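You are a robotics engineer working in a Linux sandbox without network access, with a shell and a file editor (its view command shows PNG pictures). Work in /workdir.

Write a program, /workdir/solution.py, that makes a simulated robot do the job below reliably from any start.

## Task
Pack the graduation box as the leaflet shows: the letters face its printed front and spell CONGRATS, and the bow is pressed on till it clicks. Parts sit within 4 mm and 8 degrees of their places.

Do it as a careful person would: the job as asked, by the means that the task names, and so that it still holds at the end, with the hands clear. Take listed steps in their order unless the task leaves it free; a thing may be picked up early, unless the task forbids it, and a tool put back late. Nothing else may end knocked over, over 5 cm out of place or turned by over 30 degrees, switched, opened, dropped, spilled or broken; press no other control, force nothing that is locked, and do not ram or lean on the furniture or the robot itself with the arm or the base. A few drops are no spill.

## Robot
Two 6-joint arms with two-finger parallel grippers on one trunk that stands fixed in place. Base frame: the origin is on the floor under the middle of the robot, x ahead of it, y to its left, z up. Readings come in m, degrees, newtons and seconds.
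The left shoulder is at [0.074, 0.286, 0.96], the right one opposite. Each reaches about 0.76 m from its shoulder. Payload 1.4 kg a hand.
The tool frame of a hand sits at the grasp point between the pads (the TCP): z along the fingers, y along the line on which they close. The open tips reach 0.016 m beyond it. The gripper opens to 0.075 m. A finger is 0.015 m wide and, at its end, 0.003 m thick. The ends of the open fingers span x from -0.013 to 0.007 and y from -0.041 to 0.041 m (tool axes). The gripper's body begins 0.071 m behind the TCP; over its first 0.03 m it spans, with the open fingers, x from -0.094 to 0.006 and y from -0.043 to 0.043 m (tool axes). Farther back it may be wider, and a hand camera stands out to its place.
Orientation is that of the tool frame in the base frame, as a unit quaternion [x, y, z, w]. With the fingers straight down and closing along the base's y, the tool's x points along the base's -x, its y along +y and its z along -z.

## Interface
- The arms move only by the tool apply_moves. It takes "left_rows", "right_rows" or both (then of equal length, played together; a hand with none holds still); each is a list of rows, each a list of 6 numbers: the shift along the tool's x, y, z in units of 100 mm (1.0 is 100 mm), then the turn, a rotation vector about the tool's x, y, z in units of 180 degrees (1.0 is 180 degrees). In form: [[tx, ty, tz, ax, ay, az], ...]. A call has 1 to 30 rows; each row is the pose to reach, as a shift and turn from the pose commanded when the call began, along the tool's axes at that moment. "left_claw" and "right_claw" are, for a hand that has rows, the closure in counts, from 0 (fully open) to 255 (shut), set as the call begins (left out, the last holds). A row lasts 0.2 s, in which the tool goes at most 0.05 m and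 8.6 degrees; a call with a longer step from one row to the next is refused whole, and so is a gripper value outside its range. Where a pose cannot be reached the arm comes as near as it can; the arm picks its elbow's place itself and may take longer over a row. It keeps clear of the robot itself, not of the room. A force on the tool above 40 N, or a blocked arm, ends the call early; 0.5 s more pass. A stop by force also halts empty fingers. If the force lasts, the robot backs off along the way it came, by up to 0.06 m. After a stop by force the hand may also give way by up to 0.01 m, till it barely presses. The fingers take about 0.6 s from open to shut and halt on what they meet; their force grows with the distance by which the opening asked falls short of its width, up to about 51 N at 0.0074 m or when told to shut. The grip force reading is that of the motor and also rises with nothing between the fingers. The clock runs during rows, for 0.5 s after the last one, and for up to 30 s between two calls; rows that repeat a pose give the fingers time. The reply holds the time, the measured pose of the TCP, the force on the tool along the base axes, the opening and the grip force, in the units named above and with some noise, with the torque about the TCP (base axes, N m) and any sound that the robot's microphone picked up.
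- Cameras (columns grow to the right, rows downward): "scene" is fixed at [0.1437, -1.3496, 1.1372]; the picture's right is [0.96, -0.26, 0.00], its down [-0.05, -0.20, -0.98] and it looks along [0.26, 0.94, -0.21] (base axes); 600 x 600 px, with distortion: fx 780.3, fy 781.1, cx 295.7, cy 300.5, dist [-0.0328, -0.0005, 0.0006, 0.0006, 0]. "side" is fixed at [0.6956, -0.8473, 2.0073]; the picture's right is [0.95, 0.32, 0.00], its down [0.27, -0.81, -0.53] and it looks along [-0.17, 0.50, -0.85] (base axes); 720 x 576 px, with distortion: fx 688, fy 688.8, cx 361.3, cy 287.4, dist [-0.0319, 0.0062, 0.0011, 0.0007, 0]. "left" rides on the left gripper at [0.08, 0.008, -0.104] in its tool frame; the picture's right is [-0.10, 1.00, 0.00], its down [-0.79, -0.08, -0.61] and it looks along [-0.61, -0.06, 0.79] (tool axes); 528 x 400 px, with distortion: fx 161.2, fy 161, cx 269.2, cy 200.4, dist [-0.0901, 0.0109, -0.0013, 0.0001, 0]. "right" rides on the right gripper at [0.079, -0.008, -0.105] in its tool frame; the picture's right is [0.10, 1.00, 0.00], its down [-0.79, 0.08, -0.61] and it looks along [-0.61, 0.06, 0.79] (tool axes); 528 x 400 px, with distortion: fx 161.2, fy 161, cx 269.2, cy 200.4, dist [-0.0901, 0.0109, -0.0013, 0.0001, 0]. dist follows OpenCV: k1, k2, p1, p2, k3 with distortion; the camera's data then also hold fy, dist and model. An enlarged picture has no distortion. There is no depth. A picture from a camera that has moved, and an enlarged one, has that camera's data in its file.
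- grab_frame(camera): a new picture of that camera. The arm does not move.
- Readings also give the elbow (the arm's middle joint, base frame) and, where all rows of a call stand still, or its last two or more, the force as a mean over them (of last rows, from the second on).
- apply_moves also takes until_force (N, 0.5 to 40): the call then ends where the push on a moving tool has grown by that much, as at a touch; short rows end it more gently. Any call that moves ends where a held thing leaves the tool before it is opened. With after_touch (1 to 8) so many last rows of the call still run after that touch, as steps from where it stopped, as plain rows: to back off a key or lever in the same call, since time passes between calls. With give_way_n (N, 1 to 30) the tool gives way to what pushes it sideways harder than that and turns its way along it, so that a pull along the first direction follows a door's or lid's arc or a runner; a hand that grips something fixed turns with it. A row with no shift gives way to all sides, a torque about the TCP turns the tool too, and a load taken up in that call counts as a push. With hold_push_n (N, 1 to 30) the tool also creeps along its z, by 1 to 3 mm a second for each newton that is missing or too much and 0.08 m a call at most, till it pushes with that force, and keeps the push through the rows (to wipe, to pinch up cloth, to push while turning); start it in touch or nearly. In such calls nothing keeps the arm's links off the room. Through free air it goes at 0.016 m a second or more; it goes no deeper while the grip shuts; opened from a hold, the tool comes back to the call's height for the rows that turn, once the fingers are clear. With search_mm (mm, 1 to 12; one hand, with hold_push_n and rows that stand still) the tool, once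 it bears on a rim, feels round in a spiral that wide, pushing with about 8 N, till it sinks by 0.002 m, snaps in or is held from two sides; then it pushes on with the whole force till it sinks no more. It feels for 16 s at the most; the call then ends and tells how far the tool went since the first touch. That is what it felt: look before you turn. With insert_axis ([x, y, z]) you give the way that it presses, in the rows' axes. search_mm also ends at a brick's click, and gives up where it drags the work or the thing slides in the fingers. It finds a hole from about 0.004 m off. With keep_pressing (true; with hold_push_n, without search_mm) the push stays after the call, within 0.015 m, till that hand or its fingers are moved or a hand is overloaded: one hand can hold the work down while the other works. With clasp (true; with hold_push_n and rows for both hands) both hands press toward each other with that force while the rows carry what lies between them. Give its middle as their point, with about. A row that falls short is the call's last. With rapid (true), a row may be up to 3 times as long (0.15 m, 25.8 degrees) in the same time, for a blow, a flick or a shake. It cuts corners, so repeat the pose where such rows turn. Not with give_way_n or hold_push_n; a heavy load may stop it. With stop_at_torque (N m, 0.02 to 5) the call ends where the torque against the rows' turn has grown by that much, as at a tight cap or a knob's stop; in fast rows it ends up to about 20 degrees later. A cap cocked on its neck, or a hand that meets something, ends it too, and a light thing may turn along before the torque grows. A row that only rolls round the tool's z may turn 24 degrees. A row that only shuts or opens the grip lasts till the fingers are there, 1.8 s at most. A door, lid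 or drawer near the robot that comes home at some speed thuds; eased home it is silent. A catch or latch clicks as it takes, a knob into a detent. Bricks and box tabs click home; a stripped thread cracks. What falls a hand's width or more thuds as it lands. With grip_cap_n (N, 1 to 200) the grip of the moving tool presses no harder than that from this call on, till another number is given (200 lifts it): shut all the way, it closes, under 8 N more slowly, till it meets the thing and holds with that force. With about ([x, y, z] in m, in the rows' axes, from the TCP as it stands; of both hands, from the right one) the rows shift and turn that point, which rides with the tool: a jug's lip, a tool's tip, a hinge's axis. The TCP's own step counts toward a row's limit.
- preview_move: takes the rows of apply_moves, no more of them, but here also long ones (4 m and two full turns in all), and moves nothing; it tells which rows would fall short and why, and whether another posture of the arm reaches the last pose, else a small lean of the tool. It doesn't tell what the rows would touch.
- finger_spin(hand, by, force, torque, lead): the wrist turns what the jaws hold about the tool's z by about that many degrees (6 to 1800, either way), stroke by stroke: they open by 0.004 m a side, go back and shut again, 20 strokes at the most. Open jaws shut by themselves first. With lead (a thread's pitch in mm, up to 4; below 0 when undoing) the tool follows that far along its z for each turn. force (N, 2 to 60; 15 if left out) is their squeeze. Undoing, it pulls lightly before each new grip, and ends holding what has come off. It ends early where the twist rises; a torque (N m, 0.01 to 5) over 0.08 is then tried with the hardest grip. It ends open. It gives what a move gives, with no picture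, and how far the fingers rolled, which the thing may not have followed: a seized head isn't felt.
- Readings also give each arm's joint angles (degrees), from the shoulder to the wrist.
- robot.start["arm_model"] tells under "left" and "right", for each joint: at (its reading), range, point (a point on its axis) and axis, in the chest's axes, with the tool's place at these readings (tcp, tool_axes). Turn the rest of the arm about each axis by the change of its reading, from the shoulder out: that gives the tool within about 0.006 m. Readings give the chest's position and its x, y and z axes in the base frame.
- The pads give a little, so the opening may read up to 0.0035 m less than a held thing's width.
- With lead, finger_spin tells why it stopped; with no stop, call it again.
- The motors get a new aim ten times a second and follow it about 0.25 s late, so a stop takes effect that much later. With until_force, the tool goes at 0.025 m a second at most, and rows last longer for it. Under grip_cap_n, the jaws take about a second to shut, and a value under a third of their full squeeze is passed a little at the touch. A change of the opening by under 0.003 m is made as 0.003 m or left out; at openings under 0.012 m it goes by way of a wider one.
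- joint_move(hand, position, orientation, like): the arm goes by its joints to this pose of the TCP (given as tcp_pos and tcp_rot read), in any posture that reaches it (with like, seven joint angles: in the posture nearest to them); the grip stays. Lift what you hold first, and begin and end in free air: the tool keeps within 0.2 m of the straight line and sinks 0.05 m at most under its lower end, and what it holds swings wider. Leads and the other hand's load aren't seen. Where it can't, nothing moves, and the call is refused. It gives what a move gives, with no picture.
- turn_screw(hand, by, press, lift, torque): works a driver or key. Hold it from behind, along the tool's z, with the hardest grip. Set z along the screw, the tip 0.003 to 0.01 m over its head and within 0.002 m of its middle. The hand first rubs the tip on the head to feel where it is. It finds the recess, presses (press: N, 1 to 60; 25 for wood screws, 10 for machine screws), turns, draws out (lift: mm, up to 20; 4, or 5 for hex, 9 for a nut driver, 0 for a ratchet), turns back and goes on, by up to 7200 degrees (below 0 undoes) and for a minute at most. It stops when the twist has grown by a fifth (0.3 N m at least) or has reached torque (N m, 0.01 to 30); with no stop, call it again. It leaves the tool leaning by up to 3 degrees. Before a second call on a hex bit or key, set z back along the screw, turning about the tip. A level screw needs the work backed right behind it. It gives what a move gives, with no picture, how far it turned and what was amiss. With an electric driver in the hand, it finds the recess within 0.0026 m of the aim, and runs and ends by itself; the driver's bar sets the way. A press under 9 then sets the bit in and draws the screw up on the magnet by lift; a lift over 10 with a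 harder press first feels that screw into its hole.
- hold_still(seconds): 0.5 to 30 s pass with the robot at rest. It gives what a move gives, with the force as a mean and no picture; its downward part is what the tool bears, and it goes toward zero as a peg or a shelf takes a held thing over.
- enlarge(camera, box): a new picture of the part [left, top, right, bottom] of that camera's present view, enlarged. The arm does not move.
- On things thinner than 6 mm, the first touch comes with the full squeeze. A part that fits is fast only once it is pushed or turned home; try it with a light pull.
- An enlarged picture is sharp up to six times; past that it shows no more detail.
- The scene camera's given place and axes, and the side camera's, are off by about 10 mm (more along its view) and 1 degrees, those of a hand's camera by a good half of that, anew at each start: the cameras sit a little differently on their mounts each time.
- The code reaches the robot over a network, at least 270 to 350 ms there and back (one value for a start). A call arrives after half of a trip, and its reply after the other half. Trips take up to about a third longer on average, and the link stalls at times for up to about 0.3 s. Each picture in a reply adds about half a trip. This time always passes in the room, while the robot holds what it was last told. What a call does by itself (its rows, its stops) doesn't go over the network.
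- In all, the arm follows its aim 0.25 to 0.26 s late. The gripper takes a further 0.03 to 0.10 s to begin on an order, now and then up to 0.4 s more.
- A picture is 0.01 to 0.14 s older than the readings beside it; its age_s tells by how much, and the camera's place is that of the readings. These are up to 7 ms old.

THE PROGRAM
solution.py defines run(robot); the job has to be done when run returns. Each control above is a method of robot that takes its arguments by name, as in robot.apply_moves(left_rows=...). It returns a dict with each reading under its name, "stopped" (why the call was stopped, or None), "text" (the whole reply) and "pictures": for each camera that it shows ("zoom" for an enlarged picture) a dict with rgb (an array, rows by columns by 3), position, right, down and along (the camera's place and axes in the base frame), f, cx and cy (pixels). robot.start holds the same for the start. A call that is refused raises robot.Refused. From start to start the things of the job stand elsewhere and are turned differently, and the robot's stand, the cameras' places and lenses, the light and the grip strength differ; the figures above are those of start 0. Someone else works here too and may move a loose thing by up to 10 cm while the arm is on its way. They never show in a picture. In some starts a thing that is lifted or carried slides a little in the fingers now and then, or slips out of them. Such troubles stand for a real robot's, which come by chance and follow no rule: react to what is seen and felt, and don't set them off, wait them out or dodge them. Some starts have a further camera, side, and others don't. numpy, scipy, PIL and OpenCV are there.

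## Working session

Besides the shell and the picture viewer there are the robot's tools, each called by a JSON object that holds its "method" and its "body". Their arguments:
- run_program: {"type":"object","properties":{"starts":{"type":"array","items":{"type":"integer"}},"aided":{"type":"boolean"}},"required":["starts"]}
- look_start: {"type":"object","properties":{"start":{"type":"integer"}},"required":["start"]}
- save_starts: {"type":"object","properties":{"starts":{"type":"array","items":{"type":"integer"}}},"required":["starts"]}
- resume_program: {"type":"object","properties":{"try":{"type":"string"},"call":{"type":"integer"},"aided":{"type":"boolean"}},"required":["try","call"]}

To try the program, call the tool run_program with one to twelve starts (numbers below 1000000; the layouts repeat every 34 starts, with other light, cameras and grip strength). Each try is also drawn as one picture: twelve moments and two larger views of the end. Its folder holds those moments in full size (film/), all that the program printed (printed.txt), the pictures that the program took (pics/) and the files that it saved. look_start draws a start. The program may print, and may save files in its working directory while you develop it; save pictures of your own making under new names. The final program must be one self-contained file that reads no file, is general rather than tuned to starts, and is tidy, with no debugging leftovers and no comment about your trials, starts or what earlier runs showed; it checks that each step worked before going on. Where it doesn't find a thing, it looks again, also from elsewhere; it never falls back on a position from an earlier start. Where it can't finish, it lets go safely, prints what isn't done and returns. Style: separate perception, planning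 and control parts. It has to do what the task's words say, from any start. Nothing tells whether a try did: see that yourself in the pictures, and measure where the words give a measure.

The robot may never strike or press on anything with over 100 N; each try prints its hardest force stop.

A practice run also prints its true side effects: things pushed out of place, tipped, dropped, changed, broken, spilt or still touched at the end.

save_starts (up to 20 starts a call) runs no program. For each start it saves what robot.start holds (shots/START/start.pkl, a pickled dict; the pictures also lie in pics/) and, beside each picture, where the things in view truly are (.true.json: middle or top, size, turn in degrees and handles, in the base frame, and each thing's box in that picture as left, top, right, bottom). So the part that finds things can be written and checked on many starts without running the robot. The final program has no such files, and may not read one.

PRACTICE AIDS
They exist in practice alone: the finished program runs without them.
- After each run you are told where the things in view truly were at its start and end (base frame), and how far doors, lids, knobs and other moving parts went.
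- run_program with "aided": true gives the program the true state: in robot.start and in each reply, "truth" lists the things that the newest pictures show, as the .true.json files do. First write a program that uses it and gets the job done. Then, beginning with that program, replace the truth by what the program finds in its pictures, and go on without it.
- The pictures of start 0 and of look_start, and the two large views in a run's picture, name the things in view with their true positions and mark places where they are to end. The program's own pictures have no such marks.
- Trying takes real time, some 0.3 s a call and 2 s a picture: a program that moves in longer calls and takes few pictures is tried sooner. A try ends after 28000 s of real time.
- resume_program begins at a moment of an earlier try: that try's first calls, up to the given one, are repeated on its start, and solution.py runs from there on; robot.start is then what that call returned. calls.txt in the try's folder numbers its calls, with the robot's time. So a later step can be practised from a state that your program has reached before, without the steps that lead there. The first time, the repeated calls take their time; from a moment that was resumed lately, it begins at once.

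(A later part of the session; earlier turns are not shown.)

```bash
cd /workdir && cat src/70_job.py src/90_run.py
```

```text
# ======================================================================================
# The job
# ======================================================================================

class Job:
    def __init__(self, robot):
        self.robot = robot
        self.scene = self.planner = self.active = self.destination = None
        self.views, self.box_views, self.cakes, self.hands, self.seats = [], [], [], {}, {}
        self.arms = {side: Arm(robot, side) for side in ("left", "right")}
        self.eyes = {side: Eye(robot, arm) for side, arm in self.arms.items()}
        self.calibration = Calibration({side: arm.model for side, arm in self.arms.items()}, self.arms["left"].model.base[2] - 0.22)
        self.to_do = [("finding the box", self.calibrate), ("finding the parts", self.survey), ("the insert", self.line_box),
                      ("the cakes", self.fill_box), ("the letters", self.spell), ("the lid", self.cover), ("the bow", self.adorn)]

    def park(self, arm):
        arm.travel(radial_pose(arm.model, *PARKING), **arm.jaws(FULL_GAP))

    def calibrate(self):
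        """Looks at the box from many sides with each hand, which tells how the arms and their cameras truly stand."""
        for arm in self.arms.values():
            self.park(arm)
        calibration = self.calibration
        for side, arm in self.arms.items():
            eye = self.eyes[side]
            for x, y in FIRST_LOOKS:
                arm.travel(overview_pose(arm.model, origin(calibration.box) + [x, y, 0]))
                if calibration.sight(side, eye.look()):
                    break
            else:
                raise Trouble("the box was not found")
            target, fingers = origin(calibration.box), []
            for index, pose in enumerate(viewing_poses(arm.model, target, target[2], 11)):
                arm.travel(pose, **arm.jaws((FULL_GAP, 0.03, 0.05)[index % 3]))
                view = eye.look_at(carry(calibration.box, rectangle(0.18, 0.12, 0)))
                if calibration.sight(side, view):
                    self.box_views.append(view)
                if index % 2:
                    fingers.append(eye.look(Eye.FINGERS))
            calibration.sight_fingers(side, fingers)
            arm.anchor()
            self.look_about(side)

    def look_about(self, side, offset=(0, 0)):
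        arm, box = self.arms[side], origin(self.calibration.box)
        for x, y in np.add(SURVEY[side], offset):
            spot = np.array([max(box[0] + x, NEAREST), y, box[2]])
            arm.travel(overview_pose(arm.model, spot), **arm.jaws(FULL_GAP))
            self.views.append(self.eyes[side].look_at(spot + circle(0.23, 0)))
        self.park(arm)

    def read_scene(self):
        for view in self.views + self.box_views:
            view.locate()
        box, scale = self.calibration.box, self.calibration.scale
        box = max((box, box @ turn(Z, np.pi)), key=lambda pose: np.median(Box(scale).print_seen(self.box_views, pose) or [0.04]))
        return Scene(self.views, box, scale, self.robot.start["chest position"])

    def survey(self):
        """Finds all parts, looking again from other places as long as one is missing."""
        for offset in SECOND_LOOKS + [None]:
            try:
                self.scene = self.read_scene()
                break
            except Trouble:
                if offset is None:
                    raise
            for side in self.arms:
                self.look_about(side, offset)
        self.views, self.box_views = [], []
        self.planner = Planner(self.scene, self.calibration.models)
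        self.hands = {side: Hand(self.arms[side], self.eyes[side], self.planner) for side in self.arms}

    def hand(self, side):
        """That hand, once the other has made room."""
        if self.active not in (None, side):
            self.hands[self.active].park()
        self.active = side
        return self.hands[side]

    def seat(self, base, x, y, z, depth):
        unit = base.shape.unit
        return Seat(base, np.array([x, y, z]) * unit, depth * unit, self.scene.box, np.eye(4))

    def persist(self, step, *arguments):
        """Repeats a step till it says that it is done, looking again for whatever it has lost."""
        troubles = []
        for thing in self.scene.things:
            thing.false_alarms = 0
        for _ in range(14):
            try:
                while troubles:
                    self.mend(troubles.pop())
                self.unload()
                if step(*arguments):
                    return
            except (Lost, Stopped) as trouble:
                troubles.append(trouble)
        raise Trouble("a step kept failing")

    def mend(self, trouble):
        if isinstance(trouble, Stopped):
            self.hands[self.active].recover()
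            return
        thing, free = trouble.thing, [side for side, hand in self.hands.items() if not hand.load]
        note("lost", thing, None, None)
        hand = self.hand(self.planner.nearest(thing, free))
        landmark, before = self.scene.landmark(thing), thing.pose
        hand.search(landmark)
        has_stayed = landmark is not thing and apart(thing.pose, before) < 8 * MM
        if has_stayed and thing.shape.patch and not (thing in self.scene.cakes and hand.sees(thing)):
            thing.base = None
            hand.search(thing)
            if thing in self.seats and self.seats[thing].holds(thing):
                thing.base = self.seats[thing].base
        thing.false_alarms += isinstance(trouble, Unseen) and apart(thing.pose, before) < 8 * MM

    def transfer(self, thing, move):
        if not np.isfinite(move.cost):
            raise OutOfReach(thing)
        hand, self.destination = self.hand(move.side), move.seat
        note("move", thing, move, None)
        if move.is_drag:
            hand.drag(thing, move.grasp, inverse(thing.pose) @ move.seat.pose)
        else:
            hand.take(thing, move.grasp)
            hand.rise()
            self.unload()

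    def unload(self):
        """Puts what is held into its seat or, failing that, anywhere from where it can be taken anew."""
        for side, hand in self.hands.items():
            if hand.load and not self.hand(side).put(self.destination):
                if not any(hand.put(seat) for seat in self.planner.refuges(side, hand.load, hand.hold)):
                    hand.put_back()

    def bring(self, thing, seat):
        """One move towards having the thing in its seat. Returns whether it is there."""
        if seat.holds(thing):
            return True
        if thing not in self.seats:
            self.restore()
        move = self.planner.next_move(thing, seat)
        if move.cost < AWKWARD or not self.ease(thing, seat):
            self.transfer(thing, move)
        note("result", thing, seat, None)
        return seat.holds(thing)

    def ease(self, thing, seat):
        """One move that makes it easier to bring the thing. Returns whether there was one."""
        has_moved_box = not self.scene.lid.base and not self.draw_box()
        return has_moved_box or self.rake(thing) or self.free(thing) or thing is self.scene.insert and self.tow(thing, seat)

    def rake(self, thing):
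        lid, (move, way) = self.scene.lid, self.planner.raking(thing)
        if np.isfinite(move.cost):
            hand, before = self.hand(move.side), thing.pose
            hand.search(thing)
            if apart(thing.pose, before) < 6 * MM:
                self.destination = Seat.on_table(lid.pose, np.eye(4))
                note("move", lid, move, None)
                hand.take(lid, move.grasp)
                hand.rise()
                hand.rake(thing, move.seat, way)
                self.unload()
        return np.isfinite(move.cost)

    def free(self, thing):
        other, move = self.planner.freeing(thing)
        if np.isfinite(move.cost):
            self.transfer(other, move)
        return np.isfinite(move.cost)

    def tow(self, insert, seat):
        side, path, end = self.planner.tow(insert, seat)
        if side:
            self.hand(side).tow(insert, path, end)
        return bool(side)

    def draw_box(self):
        """One move towards having the box where it is best packed. Returns whether it is there."""
        box = self.scene.box
        for goal in self.planner.packing_places()[:12]:
            obstacles = self.planner.in_the_way(box, goal)
            if not all(np.isfinite(self.planner.taking(thing, thing.pose)).any() for thing in obstacles):
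                continue
            for thing in obstacles:
                self.transfer(thing, self.planner.clearing(thing, goal))
            move = self.planner.drag(box, goal)
            if np.isfinite(move.cost):
                self.transfer(box, move)
                return False
        return True

    def place(self, thing, seat):
        self.persist(self.bring, thing, seat)
        self.seats[thing], thing.base = seat, seat.base
        self.restore()

    def restore(self):
        """Puts back whatever has come out of its seat."""
        for thing, seat in self.seats.items():
            if thing.base is not seat.base:
                self.place(thing, seat)

    def try_placing(self, thing, seat):
        with contextlib.suppress(OutOfReach):
            self.place(thing, seat)
        return thing in self.seats

    def crooked_letters(self):
        """Looks over the filled box. Returns the picks that stand badly, each with its place."""
        box, hand, crooked = self.scene.box, self.hands[self.active], []
        hand.look_over(origin(box.pose), 0.28)
        hand.locate(box, 14 * MM)
        for (x, y), cake, pick in zip(SLOTS, self.cakes, self.scene.picks):
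            view = hand.look_at(cake, pick)
            hand.locate(cake, 6 * MM, view, rise=0.1 * MM)
            hand.locate(pick, 5 * MM, view, rise=0.1 * MM)
            place = self.seat(box, x, y, Box.FLOOR + Cake.HOLE_FLOOR, 0).pose
            middle = origin(cake.pose) + (origin(pick.pose) - origin(cake.pose)) * Pick.HALF_WAY
            note("stand", pick, place, middle)
            if length((middle - origin(place))[:2]) > 3 * MM or abs(wrap(heading(pick.pose) - heading(place), np.pi)) > 4 * DEG:
                crooked.append((pick, place))
        return crooked

    def straighten_letters(self):
        self.restore()
        for _ in range(2):
            crooked = self.crooked_letters()
            for pick, place in crooked:
                goal = alike(upright(*origin(place)[:2], pick.pose[2, 3], heading(place)), pick.pose)
                move = self.planner.drag(pick, goal)
                if np.isfinite(move.cost):
                    self.transfer(pick, move)
            if not crooked:
                break
        return True

    @property
    def clicked(self):
        return any(arm.clicked for arm in self.arms.values())

    def fasten(self, bow, seat):
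        """One move towards having the bow clicked home. Returns whether it is."""
        if self.bring(bow, seat) and not self.clicked:
            side, target = self.planner.pressing(bow)
            self.hand(side).press(bow, target)
        return self.clicked

    def line_box(self):
        box = self.scene.box
        self.persist(self.draw_box)
        self.place(self.scene.insert, self.seat(box, 0, 0, Box.FLOOR, 20))
        box.shape.fill()

    def fill_box(self):
        while len(self.cakes) < len(SLOTS):
            slot = len(self.cakes)
            seat = self.seat(self.scene.box, *SLOTS[slot], Box.FLOOR, 13)
            choice = [cake for cake in self.scene.cakes if cake.name.startswith(FLAVOURS[slot]) and cake not in self.cakes]
            cake = min(choice, key=lambda cake: 0 if seat.holds(cake) else self.planner.transfer(cake, seat).cost)
            self.place(cake, seat)
            self.cakes.append(cake)

    def spell(self):
        self.persist(self.draw_box)
        seats = {pick: self.seat(cake, 0, 0, Cake.HOLE_FLOOR, Cake.HOLE_DEPTH) for pick, cake in zip(self.scene.picks, self.cakes)}
        hemmed_in = []
        for row in (self.scene.picks[:4], self.scene.picks[4:]):
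            # The hardest first, while other cakes are still free to hand it over in.
            for pick in sorted(row, key=lambda pick: -self.planner.transfer(pick, seats[pick]).cost):
                hemmed_in = [other for other in [pick] + hemmed_in if not self.try_placing(other, seats[other])]
        for pick in hemmed_in:
            self.place(pick, seats[pick])
        self.persist(self.straighten_letters)

    def cover(self):
        self.scene.box.shape.veil()
        self.place(self.scene.lid, self.seat(self.scene.box, 0, 0, Box.LEDGE, 20))

    def adorn(self):
        self.persist(self.fasten, self.scene.bow, self.seat(self.scene.lid, 0, 0, Lid.TOP + 2, 14))

    def pack(self):
        while self.to_do:
            self.to_do[0][1]()
            self.to_do.pop(0)

    def stand_clear(self):
        """Puts down whatever is still held and takes the hands away."""
        for side, hand in self.hands.items():
            if hand.load:
                self.hand(side).put_back()
        if self.active:
            self.hands[self.active].park()


def run(robot):
    job = Job(robot)
    for part in (job.pack, job.stand_clear):
        try:
            part()
        except (Trouble, robot.Refused) as trouble:
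            print(f"Stopped, because {trouble}.")
    print("Not done: " + ", ".join(name for name, _ in job.to_do) + "." if job.to_do else "The box is packed.")
```

```bash
cd /workdir && cat src/55_moves.py
```

```text
# ======================================================================================
# Planning: grasps, moves and paths
# ======================================================================================

HOVER, AWKWARD = 0.04, 16
FAR_OFF, RAKE_STROKE, RAKE_PLAY = 0.7, 0.05, 0.018
PRESSING_FORCES = range(4, 32, 3)
TILTS = np.r_[np.arange(4, 53, 4), 54, 56, 58, 60, 62, 66, 70, 74, 77] * DEG
BACK_TILTS = np.array([-20, -12, -4]) * DEG
ALL_TILTS = np.arange(-36, 57, 4) * DEG


def twists(shape):
    return turn(Z, np.arange(shape.symmetry) * 2 * np.pi / shape.symmetry)


def opening(thing):
    grip = thing.shape.grip
    return min(FULL_GAP, grip.width * thing.shape.unit + grip.slack * MM * (1.3 if has_fallen(thing.pose) else 2))


def letting_go(thing):
    grip = thing.shape.grip
    return min(FULL_GAP, grip.width * thing.shape.unit + 2 * (grip.slack - 3) * MM)


def upright_grasps(shape):
    grip = shape.grip
    x, y, azimuth, cost, tilt = np.array([[*spot, tilt] for spot in grip.spots for tilt in np.r_[BACK_TILTS, TILTS]]).T
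    hands = tool_pose(np.c_[x, y, 0 * x] * shape.unit, azimuth, tilt) @ shift(*-PAD)
    limits = (grip.height + np.array([-grip.deeper, grip.higher])) * shape.unit
    heights = np.clip(CAMERA_RADIUS + 3 * MM - carry(hands, CAMERA)[:, 2], *limits)
    hands[:, 2, 3] += np.maximum(heights, grip.floor * shape.unit - carry(hands, TIP)[:, 2])
    return hands, cost + 2 * (tilt < 0)


def lying_grasps(shape, pose):
    """Grasps at every tilt round each line along which the jaws can shut, with the fingertips not below the part."""
    axes = shape.jaw_axes @ pose[:3, :3].T
    x, y, z = np.repeat(axes[np.abs(axes[:, 2]) < 0.65], len(ALL_TILTS), 0).T
    hands = upright(*carry(pose, [0, 0, shape.grip.height * shape.unit]), np.arctan2(-x, y)) @ turn(X, np.arcsin(z))
    hands = hands @ turn(Y, np.pi - np.resize(ALL_TILTS, len(x))) @ shift(*-PAD)
    tips = carry(hands, lattice(FINGER[0, 1:3], np.array([-0.5, 0.5]) * shape.grip.width * shape.unit, FINGER[0, :1]))
    hands[:, 2, 3] += np.maximum(carry(pose, shape.corners)[:, 2].min() - tips[..., 2].min(1), 0)
    return inverse(pose) @ hands, (z / 0.25) ** 2


def grasps(shape, pose):
    """How a part can be taken from that pose: the hand in its frame, for each of its turns and each style, and their costs."""
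    hands, cost = lying_grasps(shape, pose) if has_fallen(pose) else upright_grasps(shape)
    clear = Thing("part", shape, np.eye(4)).distance(carry(hands, CAMERA)) > CAMERA_RADIUS + 4 * MM
    return twists(shape)[:, None] @ hands[clear], cost[clear]


def awkwardness(model, hands):
    """How badly the arm stands at these poses; infinite out of reach."""
    joints = model.joints(hands, 2)
    margin = np.minimum(joints - JOINT_LOW, JOINT_HIGH - joints).min(-1)
    radial = model.azimuth(origin(hands))
    swing = np.abs(wrap(np.arctan2(-hands[..., 0, 1], hands[..., 1, 1]) - radial))
    cost = ((np.pi - lean(hands)) / (40 * DEG)) ** 2 + (swing / (60 * DEG)) ** 2 + 2 * ramp(margin, 8 * DEG, 0) ** 2
    cost += 5 * ramp(joints[..., 2], 80 * DEG, JOINT_LOW[2]) ** 2 + 3 * ramp(model.sign * radial, 55 * DEG, 85 * DEG)
    return np.where((margin > 0) & (swing < 100 * DEG) & (np.abs(radial) < 85 * DEG), cost, np.inf)


def crowding(hands, gap, obstacles, table):
    """How close the hand comes to things at these poses; infinite where it would touch them."""
    centres, radii = hand_balls(gap)
    points = carry(hands, centres)
    near = [thing for thing in obstacles if length(origin(hands) - thing.middle).min(initial=1) < thing.shape.radius + 0.2]
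    gaps = np.array([(distance - radii).min(-1) for distance in [points[..., 2] - table] + [thing.distance(points) for thing in near]])
    return np.where(gaps.min(0) > MM, np.sum(4 * ramp(gaps, 10 * MM, 0) ** 3, 0), np.inf)


@dataclass
class Seat:
    """A part's place: a point of its base, how deep it goes in there, and the thing that it lines up with."""

    base: Thing
    point: np.ndarray
    depth: float
    guide: Thing
    attitude: np.ndarray

    @classmethod
    def on_table(cls, pose, attitude):
        spot = Thing("table", None, pose)
        return cls(spot, np.zeros(3), 0.01, spot, attitude)

    @property
    def pose(self):
        return upright(*carry(self.base.pose, self.point), heading(self.guide.pose)) @ self.attitude

    def holds(self, thing):
        miss = inverse(self.pose) @ thing.pose
        turned = thing.shape.symmetry <= 2 and abs(wrap(heading(miss), np.pi)) > 6 * DEG or lean(miss) > 2.5 * DEG
        return length(origin(miss)[:2]) < 4.5 * MM + thing.shape.wobble * thing.shape.pivot * MM and abs(miss[2, 3]) < 4 * MM and not turned


@dataclass
class Move:
    """The arm that is to move a thing, the pose of its hand in the thing's frame, and where it goes."""

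    side: str
    grasp: np.ndarray
    cost: float
    seat: Seat = None
    is_drag: bool = False


class Planner:
    def __init__(self, scene, models):
        self.scene, self.models, self.dead_ends = scene, models, []

    def nearest(self, thing, sides=("left", "right")):
        return min(sides, key=lambda side: length(self.models[side].base - thing.middle))

    def hand_costs(self, side, hands, gap, thing):
        model, cost = self.models[side], np.full(hands.shape[:-2], np.inf)
        within = (hands[..., 2, 2] < -0.3) & (np.abs(hands[..., 2, 1]) < 0.66)
        cost[within] = awkwardness(model, hands[within]) + 0.2 * awkwardness(model, shift(z=0.6 * HOVER) @ hands[within])
        within = np.isfinite(cost)
        cost[within] += crowding(hands[within], gap, self.scene.others(thing), self.scene.table)
        for pose in self.dead_ends:
            turned = 3 - np.sum(hands[..., :3, :3] * pose[:3, :3], (-1, -2))
            cost += 4 * np.exp(-(apart(hands, pose) / 0.03) ** 2 - turned / (12 * DEG) ** 2)
        return cost

    def costs(self, thing, hands, gap):
        return np.array([self.hand_costs(side, hands, gap, thing) for side in self.models])

    def taking(self, thing, pose):
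        """For each arm, each turn and each style of grasp, the cost of taking the thing from that pose."""
        shape, (hands, cost) = thing.shape, grasps(thing.shape, pose)
        hands = hands[:1] if has_fallen(pose) else hands
        return cost + self.costs(thing, pose @ hands, opening(thing)) + np.resize(shape.grip.turn_costs, (len(hands), 1))

    def putting(self, thing, seat, source):
        """For each arm and each style of grasp at the source, the cost of putting the thing into the seat."""
        hands, cost = grasps(thing.shape, source)
        cost = cost + bool(seat.base.shape) * thing.shape.blindness(hands) + 3 * ramp(np.pi - lean(seat.pose @ hands), 54 * DEG, 66 * DEG)
        return np.min(cost + self.costs(thing, seat.pose @ hands, letting_go(thing)), 1, keepdims=True)

    def cheapest(self, thing, costs):
        arm, twist, style = np.unravel_index(np.argmin(costs), costs.shape)
        return Move(list(self.models)[arm], grasps(thing.shape, thing.pose)[0][twist, style], costs.min())

    def transfer(self, thing, seat):
        return replace(self.cheapest(thing, self.taking(thing, thing.pose) + self.putting(thing, seat, thing.pose)), seat=seat)

    def drag(self, thing, goal):
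        """A move along the table that keeps one grasp all the way, best at the end that has farthest to go."""
        costs, hands = [], grasps(thing.shape, thing.pose)[0]
        for pose in slide(goal, thing.pose, 4):
            self.scene.move(thing, pose)
            costs.append(self.taking(thing, pose))
        travel = length(carry(goal @ hands, PAD) - carry(thing.pose @ hands, PAD))
        move = self.cheapest(thing, np.mean(costs, 0) + 8 * ramp(travel / travel.max(), 0.7, 0))
        return replace(move, seat=Seat.on_table(goal, np.eye(4)), is_drag=True)

    def fetching(self, thing, seat):
        """The drag that brings a small thing nearer to an arm; its cost includes the move on to the seat."""
        ways = turn(Z, self.models[self.nearest(thing)].azimuth(thing.middle) + np.array([-30, 0, 30]) * DEG)[:, :3, 0]
        putting, best = self.putting(thing, seat, thing.pose), Move(None, None, np.inf)
        for goal in shift(*-np.r_[0.035 * ways, 0.07 * ways].T) @ thing.pose:
            if self.room(thing.shape, slide(thing.pose, goal, 5), self.scene.others(thing)).min() > 4 * MM:
                move = self.drag(thing, goal)
                move.cost = 0.3 * move.cost + np.min(self.taking(thing, goal) + putting)
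                best = move if move.cost < best.cost else best
        return best

    def raking(self, thing):
        """The move that brings the lid over a thing that stands too far off, and the way in which to draw both."""
        lid, model, best = self.scene.lid, self.models[self.nearest(thing)], (Move(None, None, np.inf), None)
        if lid.base or thing not in self.scene.loose_things or length((thing.middle - model.base)[:2]) < FAR_OFF:
            return best
        inside = np.array(Lid.HALF) * lid.shape.unit - thing.shape.radius - RAKE_PLAY
        for slant, quarters, share in lattice(np.arange(-45, 46, 15) * DEG, [0, 1], np.linspace(-1, 1, 5)):
            frame = upright(*thing.middle[:2], self.scene.table, model.azimuth(thing.middle) + slant)
            pose, way = frame @ upright(*np.roll(inside, int(quarters)) * [-1, share], 0, quarters * np.pi / 2), -frame[:3, 0]
            room = self.room(lid.shape, slide(pose, shift(*(RAKE_PLAY + RAKE_STROKE) * way) @ pose, 5), self.scene.others(thing, lid)).min()
            if room > 5 * MM:
                move = self.transfer(lid, Seat.on_table(pose, np.eye(4)))
                move.cost += 8 * slant ** 2 + 5 * ramp(room, 0.03, 0)
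                best = (move, way) if move.cost < best[0].cost else best
        return best

    def attitude(self, side, thing, hold, goal):
        """How to turn and tip a thing at its goal, as it lies in the hand, so that the arm stands well, and the cost of that."""
        axis = np.r_[inverse(hold)[:2, 1], 0]
        shares = np.linspace(-1, 1, 5)
        turns = twists(thing.shape)[:, None] @ screw(np.outer(shares * thing.shape.most_lean, np.r_[0, 0, 0, axis]))
        cost = self.hand_costs(side, goal @ turns @ inverse(hold), letting_go(thing), thing) + 3 * np.abs(shares)
        return turns[np.unravel_index(np.argmin(cost), cost.shape)], cost.min()

    def refuges(self, side, thing, hold):
        """Seats that a thing can be put into as it lies in the hand: a few handy ones of each kind, best on different bases."""
        attitudes = [turn(X, 25 * DEG), turn(X, 90 * DEG)] * bool(thing.shape.patch) + [thing.pose]
        for seats in [self.stands(thing)] + [self.tipped_seats(thing, attitude) for attitude in attitudes]:
            costs = np.array([self.attitude(side, thing, hold, seat.pose)[1] for seat in seats])
            for _ in range(4 if np.isfinite(costs).any() else 0):
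                best = seats[np.argmin(costs)]
                yield best
                costs += [5 * (seat.base is best.base) for seat in seats]

    def pressing(self, thing):
        """The arm that is to press on top of the thing with shut fingers, and the pose of its hand."""
        top, choices = carry(thing.pose, [0, 0, thing.shape.height]), []
        for side, model in self.models.items():
            hands = tool_pose(top, model.azimuth(top), TILTS) @ shift(*-TIP)
            choices += zip(self.hand_costs(side, hands, 0, thing), itertools.repeat(side), hands)
        return min(choices, key=lambda choice: choice[0])[1:]

    def room(self, shape, poses, obstacles):
        """At each pose, the least distance from the part's footprint to the table's edge and to the obstacles."""
        rims = carry(poses, shape.footprint)
        edge = depth_in(self.scene.outline, rims[..., :2])
        return np.min([edge] + [thing.beside(rims) for thing in obstacles], 0).min(-1)

    def hazard(self, thing, poses):
        """The cost of carrying a thing that may slip to these places: a long way, or near the table's edge."""
        return 8 * apart(poses, thing.pose) + 8 * ramp(depth_in(self.scene.outline, origin(poses)[..., :2]), 0.16, 0.03) ** 2

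    def free_places(self, thing, reserved):
        """Places to set the thing down, those first that are handy for an arm and near to it."""
        yaws = [0] if thing.shape.symmetry > 2 else np.arange(0, 180, 30) * DEG
        x, y, yaw = lattice(np.arange(0.25, 0.7, 0.03), np.arange(-0.66, 0.67, 0.03), yaws).T
        poses = upright(x, y, self.scene.table, yaw)
        room = self.room(thing.shape, poses, self.scene.others(thing) + list(reserved))
        handy = np.min([np.abs(length(np.c_[x, y] - model.base[:2]) - 0.38) for model in self.models.values()], 0)
        order = np.argsort(handy + 0.04 * self.hazard(thing, poses) - 2 * np.minimum(room, 0.05))
        return poses[order[room[order] > 0.02]]

    def table_seats(self, thing, reserved=()):
        """The handiest free places, and some of all the others."""
        places = self.free_places(thing, reserved)
        return [Seat.on_table(place, np.eye(4)) for place in np.r_[places[:24], places[24::len(places) // 24 + 1]]]

    def tipped_seats(self, thing, attitude):
        """Seats on the table in which the thing is tipped as in that pose, facing all ways."""
        corners = carry(attitude, thing.shape.corners)
        attitude = shift(*-corners.mean(0)[:2], -corners[:, 2].min()) @ attitude
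        return [Seat.on_table(place, turn(Z, yaw) @ attitude)
                for place in self.free_places(thing, ())[:48:6] for yaw in np.arange(0, 360, 30) * DEG]

    def stands(self, thing):
        """Seats in which the thing can wait upright. A round thing rights itself when it is set down tipped."""
        if not isinstance(thing.shape, Pick):
            return self.tipped_seats(thing, turn(X, 25 * DEG)) if has_fallen(thing.pose) else self.table_seats(thing)
        unit, taken = thing.shape.unit, [pick.base for pick in self.scene.picks]
        return [Seat(cake, np.array([0, 0, Cake.HOLE_FLOOR * unit]), Cake.HOLE_DEPTH * unit, self.scene.box, turn(Z, yaw))
                for cake in self.scene.cakes if cake.base and cake not in taken for yaw in np.arange(0, 180, 30) * DEG]

    def stopover(self, thing, seats, goals=()):
        """The move to the best of the seats on the way to any of the goals; its cost is that of both moves."""
        def left_in(seat):
            return seat.pose if has_fallen(seat.pose) else thing.shape.levelled(seat.pose)

        taking, best = self.taking(thing, thing.pose), Move(None, None, np.inf)
        if not seats or not np.isfinite(taking).any():
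            return best
        onward = np.min([self.putting(thing, goal, left_in(seats[0])) for goal in goals], 0) if goals else 0
        hazards = self.hazard(thing, np.array([seat.pose for seat in seats]))
        for seat, hazard in zip(seats, hazards - hazards.min()):
            cost = np.min(self.taking(thing, left_in(seat)) + onward) + hazard
            if cost + taking.min() < best.cost:
                move = self.cheapest(thing, cost + taking + self.putting(thing, seat, thing.pose))
                best = replace(move, seat=seat) if move.cost < best.cost else best
        return best

    def next_move(self, thing, seat):
        """The move straight to the seat or, where that is awkward, one to a place from which it is easier."""
        fallen, move = has_fallen(thing.pose), self.transfer(thing, seat)
        if fallen and not isinstance(thing.shape, Pick):
            move.cost = np.inf
        if move.cost > 7 and thing in self.scene.loose_things and not fallen:
            other = self.fetching(thing, seat)
            move = other if other.cost + 1 < move.cost else move
        if move.cost > 10:
            other = self.stopover(thing, self.stands(thing), [seat])
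            move = other if other.cost + 2 < move.cost else move
        if fallen and move.cost > 10:
            other = min((self.stopover(thing, self.tipped_seats(thing, attitude), self.stands(thing))
                         for attitude in (turn(X, 90 * DEG), thing.pose)), key=lambda other: other.cost)
            straight_up = np.min([self.transfer(thing, stand).cost for stand in self.stands(thing)], initial=move.cost)
            move = other if other.cost + 4 < straight_up or not np.isfinite(move.cost) else move
        return move

    def tow(self, insert, seat):
        """How to draw the insert nearer with shut fingers in a hole: the arm, the hand's path and where it ends."""
        side = self.nearest(insert)
        model, putting, best = self.models[side], self.putting(insert, seat, insert.pose), (np.inf, None, None, None)
        holes = carry(insert.pose, np.c_[SLOTS, np.full(len(SLOTS), 3)] * insert.shape.unit)
        swings, tilts = np.meshgrid(np.array([-20, 0, 20]) * DEG, TILTS, indexing="ij")
        for hole, slant in itertools.product(holes[np.argsort(length(holes - model.base))[:4]], np.arange(-100, 101, 20) * DEG):
            way = -turn(Z, model.azimuth(hole) + slant)[:3, 0]
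            tips = hole + np.arange(0, 0.17, 0.02)[:, None] * way
            hands = tool_pose(tips[:, None, None], model.azimuth(tips)[:, None, None] + swings, tilts) @ shift(*-TIP)
            costs = self.hand_costs(side, hands, 0, insert)
            for count, pose in enumerate(trail(insert.pose, tips + 0.022 * way, 0.012), 2):
                worst = costs[:count].min(2).max(0)
                if not np.isfinite(worst.min()) or self.room(insert.shape, pose, self.scene.others(insert)) < 0:
                    break
                taking = self.taking(insert, pose)
                cost = 0.5 * worst.min() + min(taking.min(), 15) + min(np.min(taking + putting), 12)
                cost += 20 * max(length(origin(pose) - model.base), 0.6)
                if cost < best[0] and count > 3:
                    chosen = np.argmin(worst)
                    best = cost, side, hands[np.arange(count), chosen, costs[:count, chosen].argmin(1)], pose
        return best[1:]

    def swept(self, thing, goal):
        return [Thing(thing.name, thing.shape, pose) for pose in slide(thing.pose, goal, 7)]

    def clearing(self, thing, goal):
        """The move that takes a thing out of the box's way, and leaves room to set down an insert that lies far off."""
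        insert, reserved = self.scene.insert, self.swept(self.scene.box, goal)
        if not insert.base and self.taking(insert, insert.pose).min() > 2:
            reserved += [replace(insert, pose=pose) for pose in self.free_places(insert, reserved)[:1]]
        return self.stopover(thing, self.table_seats(thing, reserved))

    def freeing(self, thing):
        """The loose thing that most hinders the hand in taking this one, and the move that takes it away."""
        scene, (hands, styles) = self.scene, grasps(thing.shape, thing.pose)
        loose = [other for other in scene.cakes + [scene.bow, scene.lid] if other is not thing and not scene.stack_on(other)]
        costs = styles + np.min([awkwardness(model, thing.pose @ hands) for model in self.models.values()], 0)
        hands, costs = thing.pose @ hands[np.isfinite(costs)], costs[np.isfinite(costs)]
        costs += crowding(hands, opening(thing), scene.others(thing, *loose), scene.table)
        if loose and np.isfinite(costs).any():
            hindrance = np.array([np.minimum(crowding(hands, opening(thing), [other], 0), 12 if other.base else 3) for other in loose])
            costs += hindrance.sum(0)
            best = np.argmin(costs)
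            if costs[best] + 3 < self.taking(thing, thing.pose).min() and hindrance[:, best].max() > 1:
                other, (x, y, _) = loose[np.argmax(hindrance[:, best])], origin(hands[best]) - carry(hands[best], CAMERA)
                reserved = [Thing("room for the hand", HandRoom(), upright(*origin(hands[best]), np.arctan2(y, x)))]
                return other, self.stopover(other, self.table_seats(other, reserved))
        return None, Move(None, None, np.inf)

    def in_the_way(self, thing, goal):
        swept = self.swept(thing, goal)
        return [other for other in self.scene.loose_things if min(part.beside(other.middle) for part in swept)
                < min(other.shape.radius + 0.02, thing.beside(other.middle) - 3 * MM)]

    def packing_cost(self, poses):
        """How awkward the corner slots are to fill, with the box at each of these poses; the far arm needs a stopover."""
        # If the box faces away, the row that is filled first stands between the camera and the other row.
        cost = 2 - 2 * poses[:, 0, 1]
        for things, height in ((self.scene.cakes, 4), (self.scene.picks, 20)):
            shape, source = things[0].shape, np.mean([thing.middle for thing in things], 0)
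            hands = grasps(shape, np.eye(4))[0][::max(1, shape.symmetry // 8)].reshape(-1, 4, 4)
            near, far = sorted(self.models.values(), key=lambda model: length(model.base - source))
            for x, y in (SLOTS[0], SLOTS[3], SLOTS[4], SLOTS[7]):
                slots = (poses @ shift(x * shape.unit, y * shape.unit, height * shape.unit))[:, None] @ hands
                costs = np.minimum(awkwardness(near, slots), awkwardness(far, slots) + 3) + shape.blindness(hands)
                cost = cost + 12 * np.tanh(costs.min(1) / 12)
        return cost

    def blocking_cost(self, poses):
        """How much harder it is to take the far ones of the small things, with the full box at each of these poses."""
        full_box, cost = Thing("full box", self.scene.lid.shape, np.eye(4)), 0
        for thing in self.scene.loose_things:
            hands, styles = grasps(thing.shape, thing.pose)
            hands = thing.pose @ hands
            costs = styles + np.min([awkwardness(model, hands) for model in self.models.values()], 0)
            if 1.5 < costs.min() < np.inf:
                costs += crowding(hands, opening(thing), self.scene.others(thing, *self.scene.stack(self.scene.box)), self.scene.table)
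                best = np.unravel_index(np.argsort(costs, None)[:40], costs.shape)
                blocked = costs[best] + crowding(inverse(poses)[:, None] @ hands[best], opening(thing), [full_box], -1)
                cost = cost + np.minimum(blocked.min(1), 40)
        return cost

    def packing_places(self):
        """First stages on the way to places for the box that are handier for both arms than its own, the best first."""
        scene, box = self.scene, self.scene.box
        x, y, yaw = lattice(np.arange(-0.2, 0.05, 0.02), np.arange(-0.09, 0.1, 0.03), np.arange(-108, 109, 12) * DEG).T
        poses = upright(*(origin(box.pose) + np.c_[x, y, 0 * x]).T, heading(box.pose) + yaw)
        poses = poses[(np.abs(yaw) < 25 * DEG) | (np.abs(poses[:, 0, 1]) > 0.9)]
        fixed = [thing for thing in (scene.rack, scene.insert, scene.lid, scene.leaflet) if not thing.base]
        room = np.array([self.room(box.shape, pose, fixed) for pose in slide(box.pose, poses, 5)])
        poses = np.r_[[box.pose], poses[(room[1:].min(0) > np.minimum(room[0], 0.02)) & (room[-1] > 0.02)]]
        stages = 1 + np.abs(wrap(heading(poses) - heading(box.pose))) // (37 * DEG)
        cost = self.packing_cost(poses) + (3 + stages) * (np.arange(len(poses)) > 0)
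        hopeful = np.flatnonzero(cost < cost[0] + self.blocking_cost(poses[:1]) + 1)
        cost = cost[hopeful] + self.blocking_cost(poses[hopeful]) + [len(self.in_the_way(box, pose)) for pose in poses[hopeful]]
        return [slide(box.pose, poses[index], int(stages[index]) + 1)[1] for index in hopeful[np.argsort(cost)[:np.sum(cost < cost[0])]]]


def slide(first, last, count):
    """Poses from one upright pose to another."""
    share = np.linspace(0, 1, count).reshape((-1,) + (1,) * (np.ndim(last) - 2))
    points = origin(first) + share[..., None] * (origin(last) - origin(first))
    return upright(*np.moveaxis(points, -1, 0), heading(first) + share * wrap(heading(last) - heading(first)))


def trail(pose, hooks, play, gyration=0.085):
    """The poses of a flat thing that a hook with some play draws along a line of points."""
    point = carry(inverse(pose), hooks[0])
    for hook in hooks[1:] - play * unit_length(hooks[1] - hooks[0]):
        lever = np.cross([0, 0, 1], carry(pose, point) - origin(pose)) / gyration
        step = np.linalg.solve(np.eye(3) + np.outer(lever, lever), hook - carry(pose, point))
        pose = upright(*origin(pose) + step, heading(pose) + lever @ step / gyration)
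        yield pose


def blend(first, last, shares=np.linspace(0, 1, 16)):
    """Poses along the straight line from one to the other."""
    poses = first @ screw(shares[:, None] * unscrew(inverse(first) @ last))
    poses[:, :3, 3] = origin(first) + shares[:, None] * (origin(last) - origin(first))
    return poses


def swing(model, first, last, dip):
    """Poses from one to the other that go round the arm's base, drawn in by the dip at half way."""
    time = np.linspace(0, 1, 32)
    shares = time - (dip > 0) * 0.9 * np.sin(2 * np.pi * time) / (2 * np.pi)
    planes = shift(*model.base) @ turn(Z, np.interp(shares, [0, 1], model.azimuth(origin(np.array([first, last])))))
    local = blend(inverse(planes[0]) @ first, inverse(planes[-1]) @ last, shares)
    local[:, 0, 3] -= np.clip(local[:, 0, 3] - 0.3, 0, dip * np.sin(np.pi * time))
    return planes @ local


def bent(joints, least):
    """Draws the hand towards the shoulder as far as is needed to keep the elbow bent."""
    return joints + np.maximum(least - joints[..., 2:3], 0) * BENDING


def within_reach(model, poses, least_bend):
    return model.forward(bent(model.backward(poses), least_bend))


def route(scene, model, first, last, gap, load=None):
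    """The way up and the way across, high without a load, and with one as low as is safe and over the table."""
    centres, radii = hand_balls(gap)
    if load:
        centres = np.r_[centres, carry(inverse(first) @ load.pose, load.shape.footprint)]
        radii = np.r_[radii, np.full(len(centres) - len(radii), 5 * MM + 0.15 * load.shape.radius)]
    bends = np.clip(model.backward(np.array([first, last]))[:, 2], 30 * DEG, 45 * DEG)
    lowest, ways = max(first[2, 3], last[2, 3], 0 if load else scene.table + 0.135), []
    for height in lowest + np.arange(0, 0.17, 0.015):
        up, down = (within_reach(model, blend(end, shift(z=height - end[2, 3]) @ end), bend) for end, bend in zip((first, last), bends))
        for dip in (0, 0.06, 0.12):
            across = within_reach(model, swing(model, up[-1], down[-1], dip), np.linspace(*bends, 32)[:, None])
            points = carry(across, centres)
            room = min((thing.distance(points) - radii).min() - thing.shape.berth for thing in scene.others(load))
            if load:
                inside = depth_in(scene.outline, origin(across)[:, :2])
                room = min(room, inside.min() - min(inside[0], inside[-1], 0.1) + 5 * MM)
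            if room > 0:
                return up, across
            ways.append((room, up, across))
    return max(ways, key=lambda way: way[0])[1:]
```

```bash
cd /workdir && cat src/65_hand.py
```

```text
class Hand:
    """Takes things and puts them down with one arm, guided by its camera."""

    NO_TOUCH, FIRM_TOUCH = 0.22, 0.55

    def __init__(self, arm, eye, planner):
        self.arm, self.eye, self.planner, self.scene = arm, eye, planner, planner.scene
        self.load = self.hold = self.usual_hold = self.least_gap = self.source = None

    def moved(self, stopped=None):
        thing = self.load
        if thing:
            self.scene.move(thing, self.arm.pose @ self.hold)
            if self.arm.gap < self.least_gap:
                self.lose_load()
        if stopped:
            raise Stopped(stopped)

    def lose_load(self):
        thing, self.load, self.arm.weight = self.load, None, 0.0
        thing.pose, thing.level = upright(*origin(thing.pose)[:2], self.scene.table, heading(thing.pose)), self.scene.table
        raise Lost(thing)

    def recover(self):
        """Gets clear after a stop and makes sure of the load."""
        self.rise(0.015)
        if self.load:
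            self.check_hold()

    def glide(self, poses, stride=0.03, **options):
        if self.load:
            self.load.trail += list(origin(poses @ self.hold))
        try:
            self.moved(self.arm.glide(poses, stride, **options))
        except Stopped:
            self.planner.dead_ends.append(poses[-1])
            raise

    def straight(self, pose, stride=0.008, **options):
        self.glide(blend(self.arm.pose, pose), stride, **options)

    def rise(self, height=HOVER):
        self.straight(shift(z=height) @ self.arm.pose, 0.01)

    def go_above(self, pose, **options):
        """Goes up and across to a place over the pose."""
        up, across = route(self.scene, self.arm.model, self.arm.pose, pose, self.arm.gap, self.load)
        if up[-1, 2, 3] > up[0, 2, 3] + 5 * MM:
            self.glide(up, 0.02)
        self.arm.anchor()
        self.glide(across, **options)

    def park(self):
        self.go_above(radial_pose(self.arm.model, *PARKING))

    def look_at(self, *things, margin=0.015):
        corners = np.concatenate([carry(thing.pose, thing.shape.corners) for thing in things])
        return self.eye.look_at(corners + margin * unit_length(corners - corners.mean(0)))

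    def locate(self, thing, reach, view=None, **limits):
        view = view or self.look_at(thing, margin=0.01 + reach)
        fit = self.scene.measure(thing, [view], reach, **limits)
        note("locate", thing, [view], fit)
        if fit.points < thing.shape.least_points:
            return
        cocked = thing.base and fit.support < 0.6 and self.scene.measure_cocked(thing, view, fit)
        if cocked:
            note("cocked", thing, [view], cocked)
            fit, thing.is_askew, thing.base = cocked, True, None
            self.scene.accept(thing, fit)
        is_grazing = view.pose[2, 3] < thing.middle[2] + 0.08
        offset = apart(thing.shape.levelled(fit.pose), thing.shape.levelled(thing.pose))
        if fit.trust < thing.shape.least_support * (0.55 if is_grazing else 1) or offset > 2 * reach:
            if thing.false_alarms < 2:
                raise Unseen(thing)
        elif fit.support > thing.shape.usable_support and (thing.is_askew or fit.pose[2, 3] > thing.level - 7 * MM):
            self.scene.accept(thing, fit)
            if thing.base is self.scene.rack and fit.support > 0.85:
                thing.shape.refine_tint(view, fit.pose, self.scene.blockers(thing))

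    def sees(self, thing):
        """Whether the thing shows plainly where it is thought to be."""
        fit = self.scene.measure(thing, [self.look_at(thing)], 5 * MM)
        note("sees", thing, [VIEWS[-1]], fit)
        return fit.points > thing.shape.least_points and fit.trust > thing.shape.least_support + 0.1

    def look_over(self, spot, distance):
        self.go_above(overview_pose(self.arm.model, spot, distance), **self.arm.jaws(FULL_GAP))

    def look_round(self, spot):
        """Views of the spot's surroundings from two sides."""
        views, across = [], turn(Z, self.arm.model.azimuth(spot))[:3, 1]
        for side in (1, -1):
            self.look_over(spot + 0.08 * side * across, 0.3)
            views.append(self.eye.look_at(spot + circle(0.13, 0.02)))
        return views

    def guesses(self, thing, spot):
        if thing.shape.patch:
            return self.scene.small_guesses(thing, self.look_round(spot))
        self.look_over(spot, 0.32)
        return self.scene.guesses(thing, self.eye.look_at(spot + circle(0.12 + thing.shape.radius, 0)))

    def search(self, thing):
        """Looks for a lost thing from one spot after another."""
        for spot in search_spots(thing):
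            for pose in self.guesses(thing, np.r_[spot, self.scene.table]):
                if self.scene.confirm(thing, pose, self.look_at(replace(thing, pose=pose), margin=0.025)):
                    return
        raise Trouble(f"the {thing.name} was not found again")

    def track(self, thing, target, reach):
        """Looks at the thing. Returns the hand's target, moved as the thing turned out to have moved."""
        before = thing.pose
        self.locate(thing, reach)
        if thing.is_askew and lean(inverse(before) @ thing.pose) > 25 * DEG:
            raise Stopped(f"the {thing.name} lies another way")
        is_round = thing.shape.symmetry > 2 and not thing.is_askew
        return (shift(*origin(thing.pose) - origin(before)) if is_round else thing.pose @ inverse(before)) @ target

    def reach_for(self, thing, target, gap):
        """Comes down to a target at the thing, looking at the thing on the way. Returns the target as last seen."""
        self.go_above(shift(z=HOVER) @ target, **self.arm.jaws(gap))
        target, misses = self.track(thing, target, 14 * MM), [np.inf]
        while len(misses) == 1 or misses[-1] < 0.75 * misses[-2]:
            self.straight(shift(z=HOVER) @ target, 0.015)
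            target = self.track(thing, target, 8 * MM)
            self.straight(shift(z=0.4 * HOVER) @ target)
            self.straight(target)
            note("down", thing, target, self.arm)
            self.arm.rest()
            target = self.track(thing, target, 6 * MM)
            misses.append(length(carry(self.arm.pose, PAD) - carry(target, PAD)))
            if misses[-1] < 6.5 * MM:
                return target
            self.arm.aim_off()
        self.planner.dead_ends.append(target)
        raise Stopped(f"the hand did not get to the {thing.name}")

    def pinch(self, thing):
        """Shuts the fingers on a delicate thing, a little further each time, till they just press on it."""
        grip = thing.shape.grip
        for squash in grip.squash + np.arange(0, 7, 0.6):
            self.arm.grip(grip.force, grip.width * thing.shape.unit - squash * MM)
            if self.arm.squeeze() > self.FIRM_TOUCH:
                return
            self.arm.open_to(opening(thing))
        self.rise()
        raise Lost(thing)

    def take(self, thing, grasp):
        arm = self.arm
        target = self.reach_for(thing, thing.pose @ grasp, opening(thing))
        if thing.shape.grip.squash:
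            self.pinch(thing)
        else:
            arm.grip(thing.shape.grip.force)
        note("gripped", thing, target, arm)
        centring = shift(y=-carry(inverse(arm.pose) @ target, PAD)[1])
        self.load, self.hold = thing, centring @ inverse(arm.pose) @ thing.pose
        self.usual_hold, self.source, thing.trail = self.hold, (arm.pose, thing.level, thing.base), []
        self.least_gap = max(0.3 * arm.gap, min(0.2 * thing.shape.grip.width, 2) * MM)
        self.moved()
        thing.base, arm.weight = None, thing.shape.grip.weight

    def check_hold(self, is_in_air=True):
        thing = self.load
        view = self.look_at(thing, margin=0.02)
        thing.pose = view.hand @ self.usual_hold
        fit, has_slid = self.scene.measure_held(thing, view)
        note("hold", thing, [view], fit)
        if is_in_air and thing.shape.grip.squash and fit.support < 0.6 and self.arm.squeeze() < self.NO_TOUCH:
            self.lose_load()
        if fit.support > 0.8 * thing.shape.least_support:
            self.hold, thing.trail = inverse(view.hand) @ fit.pose, []
            if has_slid:
                self.usual_hold = self.hold
        self.moved()
        return view

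    def misses(self, goal):
        """How far the load's foot is from where it should be; for a snug one, all round its rim."""
        rim = self.load.shape.footprint * self.load.shape.snug
        return carry(self.load.pose, rim) - carry(goal, rim)

    def locate_seat(self, seat, reach, view=None):
        """Looks at the seat's base. A cake is too small to show how far away it is, so the box tells that."""
        if isinstance(seat.base.shape, Cake):
            if not view:
                self.locate(seat.base.bottom, reach)
            self.locate(seat.base, 5 * MM, view, rise=0.3 * MM)
        elif seat.base.shape and not view:
            self.locate(seat.base, reach)

    def line_up(self, seat, bias):
        """Brings the load just above its seat. Returns its attitude there, or None if the arm cannot give it one."""
        thing, attitude, planned_for, over = self.load, None, None, shift(*bias, seat.depth + 6 * MM)
        for attempt, allowance in enumerate([0, 1, 1, 1.2, 1.4, 1.8]):
            if attempt < 2 or self.usual_hold is not planned_for:
                planned_for = self.usual_hold
                attitude, cost = self.planner.attitude(self.arm.side, thing, self.hold, seat.pose)
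                if not np.isfinite(cost):
                    return None
            target = over @ seat.pose @ attitude @ inverse(self.hold)
            if attempt == 0:
                self.go_above(shift(z=0.02) @ target)
            else:
                if attempt > 1:
                    self.arm.aim_off()
                    self.straight(shift(z=0.02) @ target)
                self.straight(target)
                note("hover", thing, target, self.arm)
                self.arm.rest()
            self.check_hold()
            self.locate_seat(seat, 6 * MM if attempt else 14 * MM)
            if isinstance(seat.base.shape, Cake) and not seat.base.base:
                return None
            miss = self.misses(over @ seat.pose @ attitude)
            note("miss", thing, miss, None)
            if length(miss[:, :2]).max() < allowance * (thing.shape.tolerance if seat.base.shape else 10 * MM):
                return attitude
        return None

    def lower(self, seat, attitude, height, bias=(0, 0)):
        """Lowers the load to that height over its seat. Returns how far its foot is off, if it did not get there."""
        end = shift(*bias, height) @ seat.pose @ attitude
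        for pose in self.load.shape.entry(end, seat.depth, self.arm.model.base) * bool(seat.base.shape) + [end]:
            self.straight(pose @ inverse(self.hold), free=False)
        note("seated", self.load, shift(z=height) @ seat.pose @ attitude @ inverse(self.hold), self.arm)
        self.arm.rest()
        self.locate_seat(seat, 6 * MM, self.check_hold(is_in_air=False))
        goal = shift(z=height) @ seat.pose @ attitude
        miss = self.misses(goal)
        note("miss", self.load, miss, None)
        if seat.base.shape:
            is_in = miss[:, 2].max() < 0.5 * (seat.depth - height) and length(miss[0, :2]) < 3.5 * self.load.shape.tolerance
        else:
            is_in = miss[:, 2].min() < 0.5 * seat.depth and length(miss[0, :2]) < 15 * MM
        return None if is_in and lean(inverse(goal) @ self.load.pose) < 12 * DEG else miss[0, :2]

    def put(self, seat):
        """Sets the load into its seat. Returns whether it went in."""
        thing, bias = self.load, np.zeros(2)
        for _ in range(4):
            attitude = self.line_up(seat, bias)
            if attitude is None:
                break
            miss = self.lower(seat, attitude, 0.55 * seat.depth, bias) if isinstance(seat.base.shape, Cake) else None
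            miss = self.lower(seat, attitude, 0) if miss is None else miss
            if miss is None:
                self.release(carry(seat.base.pose, seat.point)[2], seat.base if seat.base.shape else None)
                if thing.base and not seat.holds(thing):
                    self.locate(thing.base, 8 * MM)
                    self.locate(thing, 7 * MM)
                return True
            bias = -0.6 * thing.shape.tolerance * unit_length(miss)
            self.rise(0.02)
        return False

    def put_back(self):
        """Returns the load to where it was taken."""
        pose, level, base = self.source
        self.go_above(shift(z=HOVER) @ pose)
        self.straight(shift(z=0.4 * HOVER) @ pose)
        self.straight(pose, free=False)
        self.release(level, base)

    def release(self, level, base=None):
        thing = self.load
        if self.arm.weight:
            self.arm.bear(0)
        self.arm.open_to(letting_go(thing))
        self.load, thing.level, thing.base, thing.is_askew = None, level, base, has_fallen(thing.pose)
        if not thing.is_askew:
            self.scene.move(thing, upright(*origin(thing.pose)[:2], level, heading(thing.pose)))
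        self.rise()
        self.locate(thing, 7 * MM)

    def press(self, thing, target):
        """Presses on the thing with shut fingers, harder and harder till it clicks."""
        self.reach_for(thing, target, 0)
        for force in PRESSING_FORCES:
            self.moved(self.arm.bear(-force, 3))
            if self.arm.clicked:
                break
        self.moved(self.arm.bear(0, 3))
        self.rise()
        if not self.arm.clicked:
            self.locate(thing, 7 * MM)

    def drag(self, thing, grasp, step):
        base = thing.base
        self.take(thing, grasp)
        with contextlib.suppress(Stopped):
            self.glide(slide(thing.pose, thing.pose @ step, 12) @ inverse(self.hold), 0.01, free=False)
        self.arm.rest()
        self.release(thing.level, base)

    def rake(self, thing, seat, way):
        """Lowers the lid in the hand over the thing and draws it along, just above the table."""
        if self.line_up(seat, (0, 0)) is not None:
            low = shift(z=-9 * MM) @ self.arm.pose
            for distance in (0, RAKE_PLAY + RAKE_STROKE, RAKE_STROKE):
                self.straight(shift(*distance * way) @ low, 0.005, free=False)
            self.scene.move(thing, shift(*RAKE_STROKE * way) @ thing.pose)

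    def tow(self, thing, path, end):
        self.glide(self.reach_for(thing, path[0], 0) @ inverse(path[0]) @ path, 0.008, free=False)
        thing.pose = end
        self.straight(shift(*0.01 * unit_length(origin(path[0]) - origin(path[-1]))) @ self.arm.pose)
        self.rise()
        self.search(thing)
```

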